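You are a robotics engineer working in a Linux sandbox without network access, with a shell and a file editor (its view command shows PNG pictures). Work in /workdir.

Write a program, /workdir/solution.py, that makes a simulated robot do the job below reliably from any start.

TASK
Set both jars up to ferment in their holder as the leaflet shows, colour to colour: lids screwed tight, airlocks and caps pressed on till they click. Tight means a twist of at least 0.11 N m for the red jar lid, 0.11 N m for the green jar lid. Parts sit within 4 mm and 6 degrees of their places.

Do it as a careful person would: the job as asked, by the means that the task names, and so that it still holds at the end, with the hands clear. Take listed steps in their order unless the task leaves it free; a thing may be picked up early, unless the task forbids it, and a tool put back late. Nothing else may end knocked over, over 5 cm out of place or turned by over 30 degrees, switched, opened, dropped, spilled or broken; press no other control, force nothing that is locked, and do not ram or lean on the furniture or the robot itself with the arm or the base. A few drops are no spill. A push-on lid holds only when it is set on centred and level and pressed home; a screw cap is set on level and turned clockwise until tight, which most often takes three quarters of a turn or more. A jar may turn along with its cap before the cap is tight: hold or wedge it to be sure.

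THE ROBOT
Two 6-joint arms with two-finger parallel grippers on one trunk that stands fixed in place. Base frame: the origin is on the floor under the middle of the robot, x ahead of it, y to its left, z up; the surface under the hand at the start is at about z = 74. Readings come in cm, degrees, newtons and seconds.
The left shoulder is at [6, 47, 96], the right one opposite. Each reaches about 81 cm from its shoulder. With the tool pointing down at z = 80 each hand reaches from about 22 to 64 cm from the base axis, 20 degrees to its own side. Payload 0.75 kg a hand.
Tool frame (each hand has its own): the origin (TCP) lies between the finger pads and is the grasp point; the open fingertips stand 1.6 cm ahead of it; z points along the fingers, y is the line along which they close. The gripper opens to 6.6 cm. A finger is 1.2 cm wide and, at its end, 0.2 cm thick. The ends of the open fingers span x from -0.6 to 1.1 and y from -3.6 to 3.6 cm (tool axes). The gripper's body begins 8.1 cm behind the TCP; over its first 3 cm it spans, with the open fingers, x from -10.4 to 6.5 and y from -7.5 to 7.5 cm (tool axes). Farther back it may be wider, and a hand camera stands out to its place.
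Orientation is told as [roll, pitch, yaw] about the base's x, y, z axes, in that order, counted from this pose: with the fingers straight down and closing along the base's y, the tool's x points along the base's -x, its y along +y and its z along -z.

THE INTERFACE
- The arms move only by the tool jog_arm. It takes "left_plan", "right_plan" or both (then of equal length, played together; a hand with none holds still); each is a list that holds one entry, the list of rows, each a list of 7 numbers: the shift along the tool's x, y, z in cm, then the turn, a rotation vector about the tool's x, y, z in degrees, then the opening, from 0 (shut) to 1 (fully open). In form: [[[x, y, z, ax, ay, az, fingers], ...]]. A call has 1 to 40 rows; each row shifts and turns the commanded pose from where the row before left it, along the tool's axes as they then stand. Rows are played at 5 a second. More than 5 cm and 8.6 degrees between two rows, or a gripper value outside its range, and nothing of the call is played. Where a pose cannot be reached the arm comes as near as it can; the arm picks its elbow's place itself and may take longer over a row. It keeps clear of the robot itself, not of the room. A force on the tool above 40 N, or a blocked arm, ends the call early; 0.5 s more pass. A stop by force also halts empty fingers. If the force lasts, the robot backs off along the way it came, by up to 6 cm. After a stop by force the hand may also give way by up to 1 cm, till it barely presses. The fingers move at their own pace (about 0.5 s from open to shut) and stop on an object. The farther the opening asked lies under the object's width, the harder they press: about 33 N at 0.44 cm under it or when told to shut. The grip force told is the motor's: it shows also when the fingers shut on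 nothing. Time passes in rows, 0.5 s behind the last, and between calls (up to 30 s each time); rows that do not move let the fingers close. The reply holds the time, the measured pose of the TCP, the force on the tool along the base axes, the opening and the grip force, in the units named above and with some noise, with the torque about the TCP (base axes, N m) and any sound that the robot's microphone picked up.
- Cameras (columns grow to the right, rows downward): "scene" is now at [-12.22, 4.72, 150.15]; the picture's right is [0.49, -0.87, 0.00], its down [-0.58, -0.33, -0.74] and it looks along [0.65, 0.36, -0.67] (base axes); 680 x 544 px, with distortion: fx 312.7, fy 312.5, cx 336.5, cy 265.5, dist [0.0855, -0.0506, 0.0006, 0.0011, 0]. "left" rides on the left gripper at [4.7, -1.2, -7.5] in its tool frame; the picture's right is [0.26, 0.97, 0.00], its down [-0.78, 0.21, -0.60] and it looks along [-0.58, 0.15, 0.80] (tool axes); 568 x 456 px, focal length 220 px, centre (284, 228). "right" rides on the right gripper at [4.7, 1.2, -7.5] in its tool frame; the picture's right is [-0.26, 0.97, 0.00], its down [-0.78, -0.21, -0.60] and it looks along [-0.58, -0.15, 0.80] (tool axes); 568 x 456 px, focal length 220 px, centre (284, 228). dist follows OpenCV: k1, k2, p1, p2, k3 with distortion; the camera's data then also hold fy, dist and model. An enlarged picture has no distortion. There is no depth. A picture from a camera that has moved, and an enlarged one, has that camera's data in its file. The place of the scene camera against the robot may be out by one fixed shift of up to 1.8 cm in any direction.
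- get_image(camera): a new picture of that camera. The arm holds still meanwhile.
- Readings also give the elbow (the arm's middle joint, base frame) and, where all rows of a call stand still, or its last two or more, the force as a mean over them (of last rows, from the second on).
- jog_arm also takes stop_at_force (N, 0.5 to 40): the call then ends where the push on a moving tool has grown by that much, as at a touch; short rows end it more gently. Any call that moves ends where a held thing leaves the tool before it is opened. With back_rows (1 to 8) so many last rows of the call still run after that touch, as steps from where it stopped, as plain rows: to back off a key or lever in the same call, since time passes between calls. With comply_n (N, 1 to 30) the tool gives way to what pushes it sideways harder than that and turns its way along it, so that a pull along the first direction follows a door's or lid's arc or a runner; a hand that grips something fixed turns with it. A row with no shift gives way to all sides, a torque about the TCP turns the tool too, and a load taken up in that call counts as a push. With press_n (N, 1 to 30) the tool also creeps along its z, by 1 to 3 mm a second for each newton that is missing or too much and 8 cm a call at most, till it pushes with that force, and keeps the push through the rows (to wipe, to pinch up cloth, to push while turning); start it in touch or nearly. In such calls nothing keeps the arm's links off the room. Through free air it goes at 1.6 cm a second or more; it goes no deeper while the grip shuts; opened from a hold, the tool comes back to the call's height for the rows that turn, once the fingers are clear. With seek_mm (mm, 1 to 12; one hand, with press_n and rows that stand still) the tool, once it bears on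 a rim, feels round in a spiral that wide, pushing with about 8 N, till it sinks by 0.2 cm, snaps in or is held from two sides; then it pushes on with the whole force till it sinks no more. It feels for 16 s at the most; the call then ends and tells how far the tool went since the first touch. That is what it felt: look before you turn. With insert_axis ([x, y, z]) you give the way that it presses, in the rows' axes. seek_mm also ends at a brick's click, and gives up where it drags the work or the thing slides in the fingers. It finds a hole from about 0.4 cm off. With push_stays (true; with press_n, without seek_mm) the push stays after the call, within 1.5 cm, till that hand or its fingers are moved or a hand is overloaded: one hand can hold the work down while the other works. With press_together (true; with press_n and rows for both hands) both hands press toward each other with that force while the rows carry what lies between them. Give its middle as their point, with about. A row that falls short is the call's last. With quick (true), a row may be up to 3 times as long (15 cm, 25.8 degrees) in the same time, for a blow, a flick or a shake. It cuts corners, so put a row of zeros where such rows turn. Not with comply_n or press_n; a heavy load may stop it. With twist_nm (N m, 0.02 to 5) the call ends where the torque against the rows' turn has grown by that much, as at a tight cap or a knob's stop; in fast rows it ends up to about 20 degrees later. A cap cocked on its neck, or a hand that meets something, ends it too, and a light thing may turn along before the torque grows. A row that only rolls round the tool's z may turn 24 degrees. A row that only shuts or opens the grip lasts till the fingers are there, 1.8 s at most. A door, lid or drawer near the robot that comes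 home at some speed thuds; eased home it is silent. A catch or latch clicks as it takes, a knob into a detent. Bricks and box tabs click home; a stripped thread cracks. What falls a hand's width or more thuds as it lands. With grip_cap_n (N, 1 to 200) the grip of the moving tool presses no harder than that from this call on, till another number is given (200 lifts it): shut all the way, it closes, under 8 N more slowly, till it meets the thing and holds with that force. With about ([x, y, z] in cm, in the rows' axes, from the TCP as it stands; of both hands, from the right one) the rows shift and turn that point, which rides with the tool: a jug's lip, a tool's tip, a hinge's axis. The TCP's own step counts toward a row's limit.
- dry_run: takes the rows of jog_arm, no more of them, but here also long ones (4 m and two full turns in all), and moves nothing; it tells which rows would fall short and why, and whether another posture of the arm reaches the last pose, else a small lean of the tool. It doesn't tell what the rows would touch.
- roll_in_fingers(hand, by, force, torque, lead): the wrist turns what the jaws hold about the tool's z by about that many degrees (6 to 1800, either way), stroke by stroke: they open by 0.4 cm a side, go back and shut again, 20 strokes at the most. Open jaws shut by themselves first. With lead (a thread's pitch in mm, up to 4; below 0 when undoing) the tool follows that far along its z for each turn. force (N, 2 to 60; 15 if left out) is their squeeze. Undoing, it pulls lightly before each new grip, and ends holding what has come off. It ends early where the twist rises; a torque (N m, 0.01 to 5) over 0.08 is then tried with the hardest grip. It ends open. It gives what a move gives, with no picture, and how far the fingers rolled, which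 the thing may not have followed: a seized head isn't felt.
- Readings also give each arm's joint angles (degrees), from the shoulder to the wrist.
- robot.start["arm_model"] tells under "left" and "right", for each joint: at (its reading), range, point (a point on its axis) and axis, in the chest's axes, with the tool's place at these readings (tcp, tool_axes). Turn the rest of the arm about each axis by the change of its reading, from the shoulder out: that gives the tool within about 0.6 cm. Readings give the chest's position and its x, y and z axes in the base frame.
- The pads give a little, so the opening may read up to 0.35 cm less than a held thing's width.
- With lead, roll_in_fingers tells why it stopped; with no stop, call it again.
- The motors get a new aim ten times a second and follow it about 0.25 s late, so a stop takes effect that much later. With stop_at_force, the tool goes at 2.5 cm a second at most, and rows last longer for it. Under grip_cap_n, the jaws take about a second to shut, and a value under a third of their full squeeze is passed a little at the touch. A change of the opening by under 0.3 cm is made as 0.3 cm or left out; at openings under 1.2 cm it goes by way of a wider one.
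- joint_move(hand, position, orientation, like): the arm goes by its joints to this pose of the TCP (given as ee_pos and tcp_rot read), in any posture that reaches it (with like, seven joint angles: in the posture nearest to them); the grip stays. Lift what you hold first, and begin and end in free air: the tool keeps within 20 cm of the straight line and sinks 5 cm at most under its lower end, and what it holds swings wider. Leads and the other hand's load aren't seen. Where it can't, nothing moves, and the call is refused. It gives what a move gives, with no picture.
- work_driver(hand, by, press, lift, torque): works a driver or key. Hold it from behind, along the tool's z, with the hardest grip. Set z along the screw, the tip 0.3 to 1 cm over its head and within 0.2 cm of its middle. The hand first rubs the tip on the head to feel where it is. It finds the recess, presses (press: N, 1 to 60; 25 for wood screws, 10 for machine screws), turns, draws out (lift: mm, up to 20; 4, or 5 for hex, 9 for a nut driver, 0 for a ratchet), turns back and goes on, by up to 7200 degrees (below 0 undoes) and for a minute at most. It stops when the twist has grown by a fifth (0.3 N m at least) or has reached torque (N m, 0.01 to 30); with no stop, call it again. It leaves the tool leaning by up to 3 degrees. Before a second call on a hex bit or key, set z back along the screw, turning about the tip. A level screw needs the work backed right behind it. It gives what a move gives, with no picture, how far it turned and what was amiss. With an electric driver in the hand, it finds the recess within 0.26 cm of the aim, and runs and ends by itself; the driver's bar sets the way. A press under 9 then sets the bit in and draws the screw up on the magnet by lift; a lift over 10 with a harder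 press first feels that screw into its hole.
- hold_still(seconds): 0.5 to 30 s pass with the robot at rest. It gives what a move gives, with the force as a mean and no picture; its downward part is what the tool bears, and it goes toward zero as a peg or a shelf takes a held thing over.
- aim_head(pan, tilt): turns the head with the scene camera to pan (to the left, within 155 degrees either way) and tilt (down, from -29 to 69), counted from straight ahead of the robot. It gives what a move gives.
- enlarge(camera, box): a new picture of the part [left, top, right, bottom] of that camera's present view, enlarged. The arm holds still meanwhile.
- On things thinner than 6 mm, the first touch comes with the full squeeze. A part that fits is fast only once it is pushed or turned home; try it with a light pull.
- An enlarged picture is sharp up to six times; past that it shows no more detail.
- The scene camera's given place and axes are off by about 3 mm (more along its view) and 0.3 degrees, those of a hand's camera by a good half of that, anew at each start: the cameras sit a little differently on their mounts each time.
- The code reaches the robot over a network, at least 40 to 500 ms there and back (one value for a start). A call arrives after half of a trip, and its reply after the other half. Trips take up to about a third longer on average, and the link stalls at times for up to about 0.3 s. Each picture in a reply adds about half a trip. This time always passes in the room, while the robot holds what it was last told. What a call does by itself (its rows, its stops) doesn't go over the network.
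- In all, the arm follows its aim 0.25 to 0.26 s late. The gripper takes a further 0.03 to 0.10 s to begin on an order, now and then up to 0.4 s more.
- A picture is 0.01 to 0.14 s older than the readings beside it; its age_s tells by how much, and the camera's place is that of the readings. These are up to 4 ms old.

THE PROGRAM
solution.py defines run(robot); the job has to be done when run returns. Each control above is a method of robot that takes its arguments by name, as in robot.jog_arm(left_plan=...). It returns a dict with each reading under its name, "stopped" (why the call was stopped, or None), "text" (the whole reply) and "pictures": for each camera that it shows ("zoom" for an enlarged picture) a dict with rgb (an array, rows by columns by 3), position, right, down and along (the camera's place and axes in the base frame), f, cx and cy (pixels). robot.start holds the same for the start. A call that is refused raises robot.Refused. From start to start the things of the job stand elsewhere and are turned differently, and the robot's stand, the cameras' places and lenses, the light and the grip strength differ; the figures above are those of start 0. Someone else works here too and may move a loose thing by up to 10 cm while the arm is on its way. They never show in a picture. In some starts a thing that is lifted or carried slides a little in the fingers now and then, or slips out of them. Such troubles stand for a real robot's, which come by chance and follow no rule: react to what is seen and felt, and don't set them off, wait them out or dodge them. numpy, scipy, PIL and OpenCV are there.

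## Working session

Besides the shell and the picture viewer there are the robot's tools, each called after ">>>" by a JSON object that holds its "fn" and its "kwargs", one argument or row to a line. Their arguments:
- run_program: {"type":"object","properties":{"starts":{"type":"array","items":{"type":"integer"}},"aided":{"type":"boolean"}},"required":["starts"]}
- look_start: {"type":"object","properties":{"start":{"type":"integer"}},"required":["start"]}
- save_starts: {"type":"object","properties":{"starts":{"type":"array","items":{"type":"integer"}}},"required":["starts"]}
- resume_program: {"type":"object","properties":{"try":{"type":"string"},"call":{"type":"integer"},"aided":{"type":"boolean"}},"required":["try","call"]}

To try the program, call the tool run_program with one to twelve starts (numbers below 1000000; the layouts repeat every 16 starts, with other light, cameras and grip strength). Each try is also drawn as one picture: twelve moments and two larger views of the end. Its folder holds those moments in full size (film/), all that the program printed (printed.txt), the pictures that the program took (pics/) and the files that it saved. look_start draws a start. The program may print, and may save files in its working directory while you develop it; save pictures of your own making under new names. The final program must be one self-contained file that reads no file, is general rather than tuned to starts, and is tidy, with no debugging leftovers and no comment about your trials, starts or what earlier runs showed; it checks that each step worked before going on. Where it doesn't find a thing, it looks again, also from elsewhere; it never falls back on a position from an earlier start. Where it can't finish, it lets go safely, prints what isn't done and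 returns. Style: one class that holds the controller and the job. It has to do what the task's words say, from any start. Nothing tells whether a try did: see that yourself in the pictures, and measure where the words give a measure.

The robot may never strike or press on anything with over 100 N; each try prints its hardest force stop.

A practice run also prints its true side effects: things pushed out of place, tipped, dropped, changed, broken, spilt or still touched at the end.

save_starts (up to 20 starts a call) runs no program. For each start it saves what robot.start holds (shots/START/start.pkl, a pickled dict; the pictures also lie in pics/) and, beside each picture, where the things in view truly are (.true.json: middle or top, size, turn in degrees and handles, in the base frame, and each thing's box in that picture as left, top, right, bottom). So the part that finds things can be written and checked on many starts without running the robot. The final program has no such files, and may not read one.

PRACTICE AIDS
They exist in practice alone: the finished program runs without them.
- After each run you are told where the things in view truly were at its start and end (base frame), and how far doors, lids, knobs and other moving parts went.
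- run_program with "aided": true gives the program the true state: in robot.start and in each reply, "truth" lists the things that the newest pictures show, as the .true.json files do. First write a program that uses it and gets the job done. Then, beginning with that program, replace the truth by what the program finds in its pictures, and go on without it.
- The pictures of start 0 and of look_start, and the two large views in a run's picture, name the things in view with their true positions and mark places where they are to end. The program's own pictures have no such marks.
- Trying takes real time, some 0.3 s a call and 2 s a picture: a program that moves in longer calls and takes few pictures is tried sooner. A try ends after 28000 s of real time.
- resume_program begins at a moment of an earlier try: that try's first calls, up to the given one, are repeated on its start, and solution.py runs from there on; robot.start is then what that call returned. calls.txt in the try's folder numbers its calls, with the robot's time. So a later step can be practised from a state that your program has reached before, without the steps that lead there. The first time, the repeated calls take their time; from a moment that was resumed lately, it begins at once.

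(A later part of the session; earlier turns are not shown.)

```bash
cd /workdir; sed -n 330,620p dev/src/f_job.py
```

```text
        self.take_hold(part, grasp)
        self.forget(part)
        self.shift(grasp.arm, 3 * UP)

    def put_down(self, release, spot):
        """Sets the held part on the table at this spot."""
        arm = release.arm
        p, R = grasp_pose(Record(tilt=arm.hold.tilt, held=arm.held), spot, release.turn)
        self.travel(arm, joints_for(arm, p + 2.5 * UP, R))
        self.slide(arm, p - 0.1 * UP, R, step=0.4)
        self.let_go(arm, arm.hold.opening)
        self.loose.append(spot)
        self.world.things.append(spot)
        self.shift(arm, stand_off(spot.kind, R))
        self.find(arm, spot)

    def let_go(self, arm, opening):
        with suppress(RuntimeError):
            self.move(arm, [self.joints(arm)])
        self.set_fingers(arm, opening)

    def ferry(self, part, plan):
        self.pick(part, plan.grasp)
        self.put_down(plan.release, plan.spot)

    def clear_ahead(self):
        """Moves those parts out of the holder's way that no hand could take once it is being filled."""
        for part in [part for part in self.loose if part.kind != "jar" and span(part.p - self.holder.p) < 25]:
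            stacks = [stack_up_to(self.holder, colour, part.kind) for colour in FILLING]
            gone = list(PARTS)[:list(PARTS).index(part.kind)]
            later = with_things(self.world, sum(stacks, [t for t in self.world.things if t.kind not in gone]))
            hindrance = cheapest(ferry_grasps(self.arms, later, part)).cost
            note(name_of(part), "later costs %.1f" % hindrance)
            if hindrance > 8:
                grasps = ferry_grasps(self.arms, self.world, part)
                seatings = plan_seatings(self.left, later, part, stacks[0][-1].p + PARTS[part.kind].seated * UP, stacks[0] + [self.holder])
                plan = plan_ferry(self.left, with_things(self.world, sum(stacks, self.world.things)), part, grasps, seatings)
                if plan.cost < np.inf and plan.grasp.cost < hindrance - 3:
                    self.ferry(part, plan)

    def fetch(self):
        """Takes the step's part, by way of a handier place if need be, in a hold in which it can be seated."""
        arm, step, colour = self.left, self.step, own_colour(self.step.kind, self.step.colour)
        parts = [part for part in self.loose if (part.kind, part.colour) == (step.kind, colour)]
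        parts = parts or self.scout(step.kind, colour)
        seatings = plan_seatings(arm, self.world, parts[0], self.mouth(), self.stack() + [self.holder], step.tried)
        if not seatings:
            raise RuntimeError(f"the arm cannot bring the {step.kind} to the {step.colour} jar")
        plan, part = min(((plan_direct(arm, self.world, part, seatings), part) for part in parts),
                         key=lambda option: option[0].cost)
        if plan.cost > seatings[0].cost + 7:
            detour = plan_ferry(arm, self.world, part, ferry_grasps(self.arms, self.world, part), seatings)
            if detour.cost < plan.cost:
                self.ferry(part, detour)
                plan, part = plan_direct(arm, self.world, detour.spot, seatings), detour.spot
        if plan.cost == np.inf:
            raise RuntimeError(f"neither hand can get at the {name_of(part)}")
        note("tilt", plan.seating.hold.tilt, "cost %.1f" % plan.cost)
        step.seating = plan.seating
        self.pick(part, plan.grasp)

    # ---- seating

    def hover(self):
        """The pose that has the held part upright over its mouth, both in sight of the hand camera."""
        over = make_thing(self.step.kind, None, self.mouth() + PARTS[self.step.kind].gap * UP)
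        return grasp_pose(Record(tilt=self.left.hold.tilt, held=self.left.held), over, self.step.seating.turn)

    def line_up(self):
        """Brings the held part upright over its mouth and close to it; tells whether it is well in line.

        It comes from above, from beyond and from one side, so that every big joint goes one way only.
        """
        arm, entry = self.left, PARTS[self.step.kind].entry
        outward = unit((self.mouth() - SHOULDER[arm.name]) * [1, 1, 0])
        aside = 0.25 * outward - 0.15 * np.cross(UP, outward)
        for _ in range(4):
            p, R = self.hover()
            self.slide(arm, p + 3 * aside + 1.2 * UP, R)
            self.slide(arm, p + aside, R, step=0.4)
            self.measure()
            lean, miss, arm.side = np.degrees(span(self.pose(arm)[1] @ arm.held.R[:, 2])), self.miss(), 1
            note("miss", miss, "radial %.2f" % (miss @ outward), "lean %.1f" % lean)
            if span(miss) < 0.6 and miss @ outward < 0.05 and lean < 1.5:
                break
        for _ in range(4):
            for _ in range(16):
                miss = self.miss() + (0.45 - entry) * UP + 0.03 * outward
                if miss[2] > 0.25 or miss[2] > -0.1 and span(miss - outward * max(miss @ outward, 0)) < 0.055:
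                    break
                self.creep(arm, np.r_[np.clip(0.6 * miss[:2], -0.12, 0.12), np.clip(miss[2], -0.3, 0)])
                note("  creep", self.miss())
            self.measure(close=True)
            miss = self.miss()
            note("close miss", miss)
            if span(miss - 0.02 * outward) < 0.09:
                return True
            if miss @ outward > 0.1 or miss[2] > entry - 0.2:
                break
        return False

    def insert(self):
        """Lowers the lined-up part in small steps, as far as it should go freely; tells whether it went in."""
        kind, behind = PARTS[self.step.kind], 0.0
        while behind < 0.25 and self.depth() < kind.reach - 0.05:
            miss = self.miss()
            step = min(0.15 if miss[2] < kind.entry + 0.4 else 0.3, kind.reach - miss[2])
            self.creep(self.left, np.r_[np.clip(0.5 * miss[:2], -0.06, 0.06), -step])
            behind = max(0.0, behind + 0.85 * step - (self.depth() - miss[2]))
            note("  sink", self.miss(), "behind %.2f" % behind, self.reading["left_ft_force"])
        return self.depth() > kind.reach - 0.3

    def seat(self):
        """Puts the held part into its mouth, aiming a little differently each time that it catches on the rim."""
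        arm, step = self.left, self.step
        p, R = self.hover()
        self.travel(arm, joints_for(arm, p + 1.2 * UP, R), self.stack() + [self.holder])
        step.tried.append(arm.hold.tilt)
        for nudge in NUDGES:
            step.nudge, self.clicked = nudge * heading(step.seating.turn), False
            if self.line_up() and self.insert():
                part = make_thing(step.kind, arm.held.colour, self.mouth() - PARTS[step.kind].seated * UP)
                self.stack().append(part)
                self.world.things.append(part)
                step.turned, step.twists, step.tight = 0.0, [], False
                return
            self.shift(arm, (max(self.depth(), 0) + 0.6) * UP, step=0.4)
        raise RuntimeError(f"the {name_of(arm.held)} does not go in")

    def screw(self):
        """Turns the lid clockwise, stroke by stroke, pressing on it so that the jar stays put."""
        arm, step, (first, last) = self.left, self.step, self.step.seating.arc
        if not arm.held:
            self.take_hold(self.stack()[-1], Record(arm=arm, hold=step.seating.hold, turn=step.seating.turn, aside=0))
        hold, turn = Record(tilt=arm.hold.tilt, held=arm.held), step.seating.turn
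        foot = self.mouth() + (step.nudge - self.miss()) * [1, 1, 0] - PARTS["lid"].reach * UP

        def arc(start, end):
            lid = make_thing("lid", None, foot - min(step.turned / 900, 0.6) * UP)
            turns = between(start, end, int(abs(end - start) / 6) + 1)
            return [joints_for(arm, *grasp_pose(hold, lid, at)) for at in turns]

        for _ in range(int(1200 / (first - last)) + 1):
            self.move(arm, arc(turn, last), push=np.interp(step.turned, [400, 430, 700, 900], [5, 12, 12, 15]))
            twist = self.reading["left_torque"][2]
            step.twists += [twist] * int(step.turned < 300)
            step.turned += turn - last
            note("turned %.0f depth %.2f" % (step.turned, self.depth()), self.reading["left_torque"], self.reading["left_ft_force"], self.reading["left_opening"])
            step.tight = step.turned > 590 and twist - np.median(step.twists) > 2 * TIGHT
            if step.tight:
                return
            self.let_go(arm, FULL_OPENING)
            self.move(arm, arc(last, first))
            arm.held, turn = hold.held, first
            self.command(arm, [arm.aim])
        raise RuntimeError(f"the {step.colour} lid does not come tight")

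    def press(self, most, give):
        """Pushes straight down, harder and harder, until there is a click or the tool has sunk by give."""
        arm, (start, R) = self.left, self.pose(self.left)
        aim = start
        for push in np.arange(3, most + 1, 2.5):
            p = self.pose(arm)[0]
            if self.clicked or start[2] - p[2] > give or self.reading["left_ft_force"][2] > 35:
                return
            aim = np.r_[(aim + 0.6 * (start - p))[:2], p[2] - 0.1]
            self.slide(arm, aim, R, push=push)
            note("push", push, self.pose(arm)[0] - start, self.reading["left_ft_force"])

    def press_from_above(self):
        """Presses the part home with a fingertip on either side of its top: harder than a grip on it can."""
        arm, part = self.left, self.stack()[-1]
        top = point_on(part, height(part))
        seatings = plan_seatings(arm, self.world, make_thing("cap", None, top), top, self.stack() + [self.holder])
        if not seatings:
            raise RuntimeError(f"the arm cannot press on the {name_of(part)}")
        R = tool_axes(seatings[0].turn, seatings[0].hold.tilt)
        back = stand_off("cap", R)
        self.travel(arm, joints_for(arm, top - R @ FINGERTIP + back, R))
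        p = point_on(self.check(), height(part)) - R @ FINGERTIP
        self.set_fingers(arm, RIM_OPENING)
        self.slide(arm, p + 1.2 * UP, R, learn=0.5)
        self.slide(arm, p + 0.2 * UP, R, step=0.3)
        note("press error", self.pose(arm)[0] - p)
        self.press(26, 1.3)
        self.let_go(arm, RIM_OPENING)
        self.shift(arm, 1.2 * UP)
        self.set_fingers(arm, FULL_OPENING)
        self.slide(arm, p + back, R)

    def withdraw(self):
        """Lets go of the part that is in, and draws back to where the hand camera sees it."""
        arm, kind = self.left, PARTS[self.step.kind]
        self.let_go(arm, min(kind.width + kind.release, FULL_OPENING))
        self.shift(arm, 2.5 * UP, step=0.6)
        self.set_fingers(arm, FULL_OPENING)
        self.shift(arm, stand_off(self.step.kind, self.pose(arm)[1]) - 1.5 * UP)

    def check(self):
        """Makes sure that the part put in last is there; returns it as seen."""
        result = self.inspect()
        return result.thing

    # ---- the job

    def install(self):
        """Does what is left to do of the step."""
        arm, step = self.left, self.step
        if not self.is_in():
            self.fetch()
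            self.seat()
        if step.kind == "lid" and not step.tight:
            self.screw()
        if arm.held:
            if step.kind in CLICKING:
                self.press(18, PARTS[step.kind].seated - self.depth() + 0.2)
            self.withdraw()
        if step.kind in CLICKING and not self.clicked:
            self.press_from_above()
        self.check()
        if step.kind in CLICKING and not self.clicked:
            raise RuntimeError(f"the {step.colour} {step.kind} does not click")
        self.done.append((step.kind, step.colour))

    def free_hands(self):
        """Opens the fingers that have lost their part, or that hold one which is in."""
        for arm in self.arms.values():
            if arm.held and arm is self.left and self.step and self.is_in():
                self.withdraw()
            elif arm.held and not self.grips(arm):
                self.set_fingers(arm, arm.hold.opening)
                self.shift(arm, 3 * UP)

    def take_stock(self):
        """Maps the table anew and sets down what the hands still hold."""
        self.survey()
        for arm in self.arms.values():
            if arm.held:
                self.put_down(*plan_release(arm, self.world))
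        self.troubled = False

    def prepare(self):
        self.use(self.left)
        self.clear_ahead()

    def stand_clear(self):
        for arm in self.arms.values():
            self.park(arm)

    def persist(self, action):
        """Tries an action, afresh after each trouble; tells whether it got done."""
        for _ in range(ATTEMPTS):
            try:
                if self.troubled:
                    self.take_stock()
                action()
                return True
            except (RuntimeError, self.robot.Refused) as trouble:
                print("Trouble:", trouble)
                note("TROUBLE", trouble)
                self.troubled = True
                with suppress(RuntimeError, self.robot.Refused):
                    self.free_hands()
        return False

    def run(self):
        for arm in self.arms.values():
            if arm.aim is None:
                self.take_over(arm)
        if self.done or self.persist(self.prepare):
            colours = sorted(FILLING, key=lambda colour: -span(mouth_of(self.holder, colour) - SHOULDER["left"]))
            for kind in PARTS:
                for colour in [colour for colour in colours if (kind, colour) not in self.done]:
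                    self.step = Record(kind=kind, colour=colour, seating=None, nudge=0.0, tried=[])
                    if not self.persist(self.install):
                        colours.remove(colour)
        self.persist(self.stand_clear)
        undone = [f"{kind} ({colour})" for kind in PARTS for colour in FILLING if (kind, colour) not in self.done]
        print("Not done: " + ", ".join(undone) if undone else "Both jars are set up.")


def run(robot):
    Fermenter(robot).run()
```

```bash
cd /workdir; cat dev/src/d_plan.py
```

```text
# ---------------------------------------------------------------- grasps, clearance and routes

# level: where the pads take the part; floor: how low the fingertips may reach on it; width: the opening then;
# slack, release: how much wider the fingers open to take it and to let go of it; base: the kind of thing whose
# mouth takes it; gap: how far above that mouth its foot is lined up; and how far below the mouth its foot is
# at the narrow place (entry), when the hand has lowered it (reach) and in the end (seated).
PARTS = {
    "jar": Record(level=7.6, floor=0.0, width=5.83, slack=0.8, release=0.8,
                  base="holder", gap=2.5, entry=0.0, reach=2.2, seated=2.2),
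    "weight": Record(level=2.35, floor=1.5, width=1.35, slack=2.2, release=0.8,
                     base="jar", gap=2.2, entry=0.0, reach=2.85, seated=3.37),
    "lid": Record(level=0.9, floor=0.1, width=5.64, slack=1.0, release=1.0,
                  base="jar", gap=2.8, entry=0.0, reach=0.66, seated=1.27),
    "airlock": Record(level=3.6, floor=0.0, width=3.07, slack=1.3, release=1.5,
                      base="lid", gap=1.3, entry=0.0, reach=0.6, seated=1.45),
    "float": Record(level=2.7, floor=2.1, width=1.8, slack=1.6, release=1.0,
                    base="airlock", gap=1.6, entry=1.05, reach=1.55, seated=4.0),
    "cap": Record(level=0.7, floor=0.1, width=3.87, slack=1.5, release=1.5,
                  base="airlock", gap=2.0, entry=0.0, reach=0.3, seated=0.8),
}
FULL_OPENING = 6.6
PLATE = Record(front=17.0, top=83.3)
PARKED = {"left": np.array([28.0, 52.0, 110.0]), "right": np.array([28.0, -48.0, 110.0])}


def box_points(low, high):
    grid = np.stack(np.meshgrid(*[np.linspace(a, b, int((b - a) / 2.4) + 2) for a, b in zip(low, high)]), -1)
    grid = grid.reshape(-1, 3)
    return grid[((grid == low) | (grid == high)).any(1)]


# In the tool's frame: the finger rail, the motor, the bracket opposite the hand camera, and the hand camera.
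HAND_BODY = np.vstack([box_points((-3, -7.5, -11), (2.5, 7.5, -8.1)), box_points((-3, -3.5, -23), (3, 3.5, -13)),
                       box_points((-10.4, -2.3, -13), (-4.5, 2.3, -8.1)), box_points((4, -2.3, -9.5), (6.5, 2.3, -7))])


def finger_points(opening, side):
    back = np.array([0, 0.8, 1.6, 2.6, 3.6, 4.6, 5.6, 7.0, 8.5])
    half, thick = np.minimum(0.6 + 0.23 * back, 2.0), np.minimum(0.2 + 0.5 * back, 3.2)
    return np.vstack([np.c_[0.25 + edge * half, side * (opening / 2 + outer * thick), 1.6 - back]
                      for edge in (-1, 1) for outer in (0, 1)])


def pose_of(arm, q):
    """Where the tool truly is at these joint readings."""
    p, R, _ = forward(arm.name, q + arm.errors[:6])
    return p + arm.errors[6:9], R


def joints_for(arm, p, R):
    return inverse(arm.name, p - arm.errors[6:9], R) - arm.errors[:6]


def hand_camera(arm, q):
    p, R = pose_of(arm, q)
    return Record(eye=p + R @ (arm.lens.eye + arm.errors[9:12]), axes=arm.lens.axes @ (R @ rotation(*arm.errors[12:])).T,
                  f=arm.lens.f, centre=arm.lens.centre, size=arm.lens.size)


def make_hold(thing, tilt, level=None, overlap=1.0, slack=None):
    """A way to hold a thing: the fingers' angle to its axis, their opening, and the thing in the tool's frame."""
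    part, R = PARTS[thing.kind], tool_axes(0, tilt).T
    level = level or part.level
    if not is_lying(thing):
        depth = level - part.floor - 0.7 * np.sin(np.radians(tilt))
        overlap = np.clip(depth / np.cos(np.radians(tilt)), 0.2, overlap)
    return Record(tilt=tilt, opening=min(part.width + (slack or part.slack), FULL_OPENING), pad=np.array([0.25, 0, 1.6 - overlap]),
                  held=make_thing(thing.kind, thing.colour, [0.25, 0, 1.6 - overlap] - level * R[:, 2], R))


def grasp_pose(hold, thing, turn):
    """The tool pose that has the held thing where thing is; turn is the tool's angle round that thing's axis."""
    if is_lying(thing):
        R = tool_axes(bearing(thing.R[:, 2]) + 180 * (hold.tilt < 0), hold.tilt - 90 * np.sign(hold.tilt))
        R = rotation(*thing.R[:, 2] * turn) @ R
    else:
        R = tool_axes(turn, hold.tilt)
    R = swing(R @ hold.held.R[:, 2], thing.R[:, 2]) @ R
    return thing.p - R @ hold.held.p, R


def aim_at(grasp, thing):
    p, R = grasp_pose(grasp.hold, thing, grasp.turn)
    return p + grasp.aside * R[:, 1], R


def mouth_of(base, colour):
    if base.kind == "holder":
        return point_on(base, height(base)) + BLOCKS["holder"].pitch * base.R[:, 0] * (1 if colour == "green" else -1)
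    return point_on(base, height(base))


def stack_up_to(holder, colour, last):
    """The parts of a colour, up to the given kind, as they are to stand in the holder."""
    things = {"holder": holder}
    for kind in list(PARTS)[:list(PARTS).index(last) + 1]:
        things[kind] = make_thing(kind, colour, mouth_of(things[PARTS[kind].base], colour) - PARTS[kind].seated * UP)
    return list(things.values())[1:]


def with_things(world, things):
    return Record(**{**vars(world), "things": things})


def stand_off(kind, R):
    """The way from a grasp back to where the hand camera has the thing well in view."""
    return (7.5 if kind == "jar" else 5.5) * R @ unit(unit(R[2] * [1, 0, 1]) - [-0.53, 0, 0.85])


def distance(gaps):
    """Distance to a convex body from the distances to its faces."""
    return np.min(np.linalg.norm(np.maximum(gaps, 0), axis=0) + np.minimum(np.max(gaps, axis=0), 0), initial=20.0)


def room_to(world, points, ignore=()):
    """How far the points keep from everything that stands on the table."""
    rooms = [20.0]
    for thing in world.things:
        if not any(thing is other for other in ignore):
            local, half = (points - middle(thing)) @ thing.R, height(thing) / 2
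            sides = (abs(local[:, :2]) - BLOCKS[thing.kind].size[:2]).T if thing.kind in BLOCKS else [span(local) - radius(thing)]
            rooms.append(distance([*sides, abs(local[:, 2]) - half]))
    for leaflet in world.leaflets:
        x, y, z = ((points - leaflet.foot) @ leaflet.R).T
        face = z * np.sin(np.radians(LEAFLET.lean)) - x * np.cos(np.radians(LEAFLET.lean))
        rooms.append(distance([face, abs(y) - leaflet.half, z - LEAFLET.height, x - LEAFLET.depth]))
    low = points[points[:, 2] < TABLE + 8]
    if len(low):
        near = world.clutter[(world.clutter > low.min(0) - [3, 3, 99]).all(1) & (world.clutter < low.max(0) + [3, 3, 99]).all(1)]
        offsets = low[:, None] - near
        rooms.append(distance([span(offsets) - 0.4, offsets[..., 2]]))
    return min(rooms)


def clearance(arm, world, q, opening, touching=(), held=None):
    """Room to spare around the hand at these joints; its fingers and load may touch the listed things."""
    p, R = pose_of(arm, q)
    read_p, read_R, _ = forward(arm.name, q)
    body = HAND_BODY @ R.T + p
    tips = np.vstack([finger_points(opening, -1), finger_points(opening, 1)])
    if held:
        tips = np.vstack([tips] + [circle(radius(held), z, 10)[0] @ held.R.T + held.p for z in (0, height(held))])
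    x, _, z = np.vstack([body - arm.errors[6:9], HAND_BODY @ read_R.T + read_p]).T
    tips = tips @ R.T + p
    return min(room_to(world, tips, touching) - 0.25, room_to(world, body) - 0.7, 0.6 + 8 * (tips[:, 2].min() - TABLE),
               body[:, 2].min() - TABLE - 0.7, distance([x - PLATE.front, z - PLATE.top]) - 0.8,
               span(body - SHOULDER[arm.name]).min() - 10, *[np.linalg.norm(q - balk) / 4 - 1.5 for balk in arm.balks])


def strain(arm, world, hold, pose, shifts, touching):
    """How awkward a pose and its neighbours are, from tight room and joints near their ends; inf if unusable."""
    path = [joints_for(arm, pose[0] + shift, pose[1]) for shift in shifts]
    margin = min(map(joint_margin, path))
    if margin < 0 or np.ptp(path, axis=0).max() > 45:
        return np.inf
    room = min(clearance(arm, world, q, hold.opening, touching) for q in path)
    if room < -0.4:
        return np.inf
    wrist = (path[0][3] / 110) ** 2 + (path[0][5] / 160) ** 2
    return 3 * max(0, 1 - room) ** 2 + 30 * max(0, -room) + 2 * max(0, 1 - margin / 14) ** 2 + wrist


def plan_grasp(arm, world, thing, hold):
    """The easiest way to take a thing from the table, or to set it there, in this hold.

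    A lying thing rolls to the middle as the fingers shut, so they may come down a little aside.
    """
    if is_lying(thing):
        choices = sorted(((turn / 20) ** 2 + 8 * aside ** 2, turn, aside)
                         for turn in (0, -14, 14, -28, 28, -38, 38) for aside in (0, -0.3, 0.3, -0.6, 0.6))
    else:
        choices = [(0.0, bearing(thing.p - SHOULDER[arm.name]) + offset, 0.0) for offset in range(-140, 141, 14)]
    best = Record(cost=np.inf, hold=hold)
    for cost, turn, aside in choices:
        if cost < best.cost:
            p, R = grasp_pose(hold, thing, turn)
            cost += strain(arm, world, hold, (p + aside * R[:, 1], R), [0, stand_off(thing.kind, R), 3 * UP], [thing])
            best = cheapest([best, Record(cost=cost, arm=arm, hold=hold, turn=turn, aside=aside)])
    return best


def cheapest(options):
    return min(options, key=lambda option: option.cost, default=Record(cost=np.inf))


def plan_seating(arm, world, hold, mouth, touching):
    """The easiest turn at which to bring a part into its mouth; for a lid, with the arc to screw it through."""
    kind, offsets = hold.held.kind, np.arange(-70, 71, 10)
    sink = PARTS[kind].reach if kind == "float" else PARTS[kind].seated
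    turns = bearing(mouth - SHOULDER[arm.name]) + offsets
    poses = [grasp_pose(hold, make_thing(kind, None, mouth), turn) for turn in turns]
    costs = [strain(arm, world, hold, pose, [0, PARTS[kind].gap * UP, -sink * UP], touching) for pose in poses]
    best = int(np.argmin(costs + (offsets / 50) ** 2))
    plan = Record(cost=costs[best] + (offsets[best] / 50) ** 2, hold=hold, turn=turns[best])
    if kind == "lid" and plan.cost < np.inf:
        usable = [strain(arm, world, hold, pose, [0, -sink * UP], touching) < 5 for pose in poses] + [False]
        first = last = best
        while usable[first - 1] and first > best - 5:
            first -= 1
        while usable[last + 1] and last < best + 5:
            last += 1
        plan.arc = turns[last], turns[first]
        plan.cost += 20 / (last - first) if last - first >= 3 else np.inf
    return plan


def plan_seatings(arm, world, part, mouth, stack, tried=()):
    """Seatings at the tilts that let the hand camera see both the part and its mouth, the easiest first."""
    tilts = {55: 0.3, 60: 0.0, 65: 0.3, 70: 1.5, 75: 4.0} if part.kind == "airlock" else {
        15: 3.0, 20: 0.7, 25: 0.0, 30: 0.2, 35: 0.8, 40: 1.8, 45: 4.0}
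    plans = [plan_seating(arm, world, make_hold(part, tilt), mouth, stack + [part]) for tilt in tilts]
    for plan in plans:
        plan.cost += tilts[plan.hold.tilt] + 2 * tried.count(plan.hold.tilt)
    return sorted([plan for plan in plans if plan.cost < np.inf], key=lambda plan: plan.cost)


def plan_direct(arm, world, part, seatings):
    """The best pair of a grasp and one of the seatings that goes with it."""
    grasps = [plan_grasp(arm, world, part, seating.hold) for seating in seatings]
    return cheapest([Record(cost=grasp.cost + seating.cost, grasp=grasp, seating=seating)
                     for grasp, seating in zip(grasps, seatings)])


def ferry_grasps(arms, world, part):
    """The easiest few ways for either arm to take a part that only has to be set down again."""
    if is_lying(part):
        holds = [make_hold(part, side * tilt, level, 0.45, 1.0)
                 for side in (1, -1) for tilt in (42, 55, 70, 90, 110, 125, 138) for level in (4.0, 5.8)]
    else:
        holds = [make_hold(part, tilt) for tilt in (0, 12, 25, 35, 42, 48)]
    grasps = [plan_grasp(arm, world, part, hold) for arm in arms.values() for hold in holds]
    for grasp in grasps:
        grasp.cost += ((abs(grasp.hold.tilt) - 90 * is_lying(part)) / 35) ** 2
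    return sorted([grasp for grasp in grasps if grasp.cost < np.inf], key=lambda grasp: grasp.cost)[:4]


def free_places(world, part):
    """Ways to lay the part down among the other things, the roomiest and handiest first."""
    ground = cv2.convexHull(np.array([p[:2] for p in world.ground], np.float32))
    places = []
    for place in np.array([(x, y, TABLE) for x in range(28, 62, 3) for y in range(-12, 46, 3)], float):
        room = room_to(world, place + np.outer([0.5, 4], UP), [part]) - max(radius(part), height(part) / 2 * is_lying(part))
        inside = cv2.pointPolygonTest(ground, tuple(place[:2]), True)
        if room > 1.2 and inside > 0.5:
            places.append((abs(span(place - SHOULDER["left"]) - 47) / 6 - min(room, 4.5) - min(inside, 4) / 2, tuple(place)))
    yaws = range(0, 360, 30) if part.kind == "airlock" else [None]
    return [[resting(part.kind, part.colour, place, yaw) for yaw in yaws] for _, place in sorted(places)]


def plan_release(arm, world):
    """A way to set down what the arm holds, and the spot for it."""
    hold, options = Record(**{**vars(arm.hold), "held": arm.held}), []
    for spots in free_places(world, arm.held):
        options += [(plan_grasp(arm, world, spot, hold), spot) for spot in spots]
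        if sum(release.cost < 6 for release, _ in options) > 3:
            break
    if all(release.cost == np.inf for release, _ in options):
        raise RuntimeError(f"there is no room for the {name_of(arm.held)}")
    return min(options, key=lambda option: option[0].cost)


def plan_ferry(arm, world, part, grasps, seatings):
    """Plans to move a part, by one of the grasps, to a place from which this arm can seat it."""
    rest = with_things(world, [thing for thing in world.things if thing is not part])
    best, tried = Record(cost=np.inf), 0
    for spots in free_places(world, part) if grasps else []:
        if min(span(spots[0].p - SHOULDER[grasp.arm.name]) for grasp in grasps) > 68:
            continue
        for spot in spots:
            onward = plan_direct(arm, rest, spot, seatings[:2]).cost
            for grasp in grasps:
                if onward + grasp.cost < best.cost:
                    release = plan_grasp(grasp.arm, rest, spot, grasp.hold)
                    best = cheapest([best, Record(cost=onward + grasp.cost + release.cost, grasp=grasp, release=release, spot=spot)])
        tried += best.cost < np.inf
        if tried >= 6:
            break
    return best


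def raised(arm, q, level):
    """Joints that have the tool as at q but up at level, drawn in as far as the arm's reach asks."""
    p, R = pose_of(arm, q)
    if p[2] >= level:
        return q
    inward = -heading(q[0])
    for pull in np.arange(0, 25, 1.0):
        high = joints_for(arm, np.r_[p[:2], level] + pull * inward, R)
        if high[2] > JOINT_LOW[2]:
            break
    if high[4] < JOINT_LOW[4] or abs(high - q)[[3, 5]].max() > 70:
        high = q - [0, np.degrees((level - p[2]) / span(p - SHOULDER[arm.name])), 0, 0, 0, 0]
    return high


def between(a, b, count):
    return [a + (b - a) * share for share in np.arange(1, count + 1) / count]


def plan_route(arm, world, start, goal, touching, room):
    """The lowest way up, across and down (as joint angles) that keeps the hand and its load clear."""
    ends, options = [pose_of(arm, q) for q in (start, goal)], []
    for level in np.arange(min(p[2] for p, _ in ends), 114, 3):
        up, down = raised(arm, start, level), raised(arm, goal, level)
        across = [up, down]
        if arm.held and arm.held.kind == "jar":
            for _ in range(2):
                for k in range(len(across) - 1, 0, -1):
                    p, R = pose_of(arm, (across[k - 1] + across[k]) / 2)
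                    level_q = joints_for(arm, p, swing(R @ arm.held.R[:, 2], UP) @ R)
                    if joint_margin(level_q) > 0 and abs(level_q - across[k]).max() < abs(up - down).max() + 10:
                        across.insert(k, level_q)
        legs = [(start, up, 0.0)] + [(a, b, room) for a, b in zip(across, across[1:])] + [(down, goal, 0.0)]
        spare = min(clearance(arm, world, q, arm.opening, () if wanted else touching, arm.held) - wanted
                    for a, b, wanted in legs for q in between(a, b, int(abs(b - a).max() / 4) + 2)[:-1])
        options.append((min(spare, 0.0) - level / 200, [start, *across, goal]))
        if spare >= 0:
            break
    return max(options, key=lambda option: option[0])[1]
```

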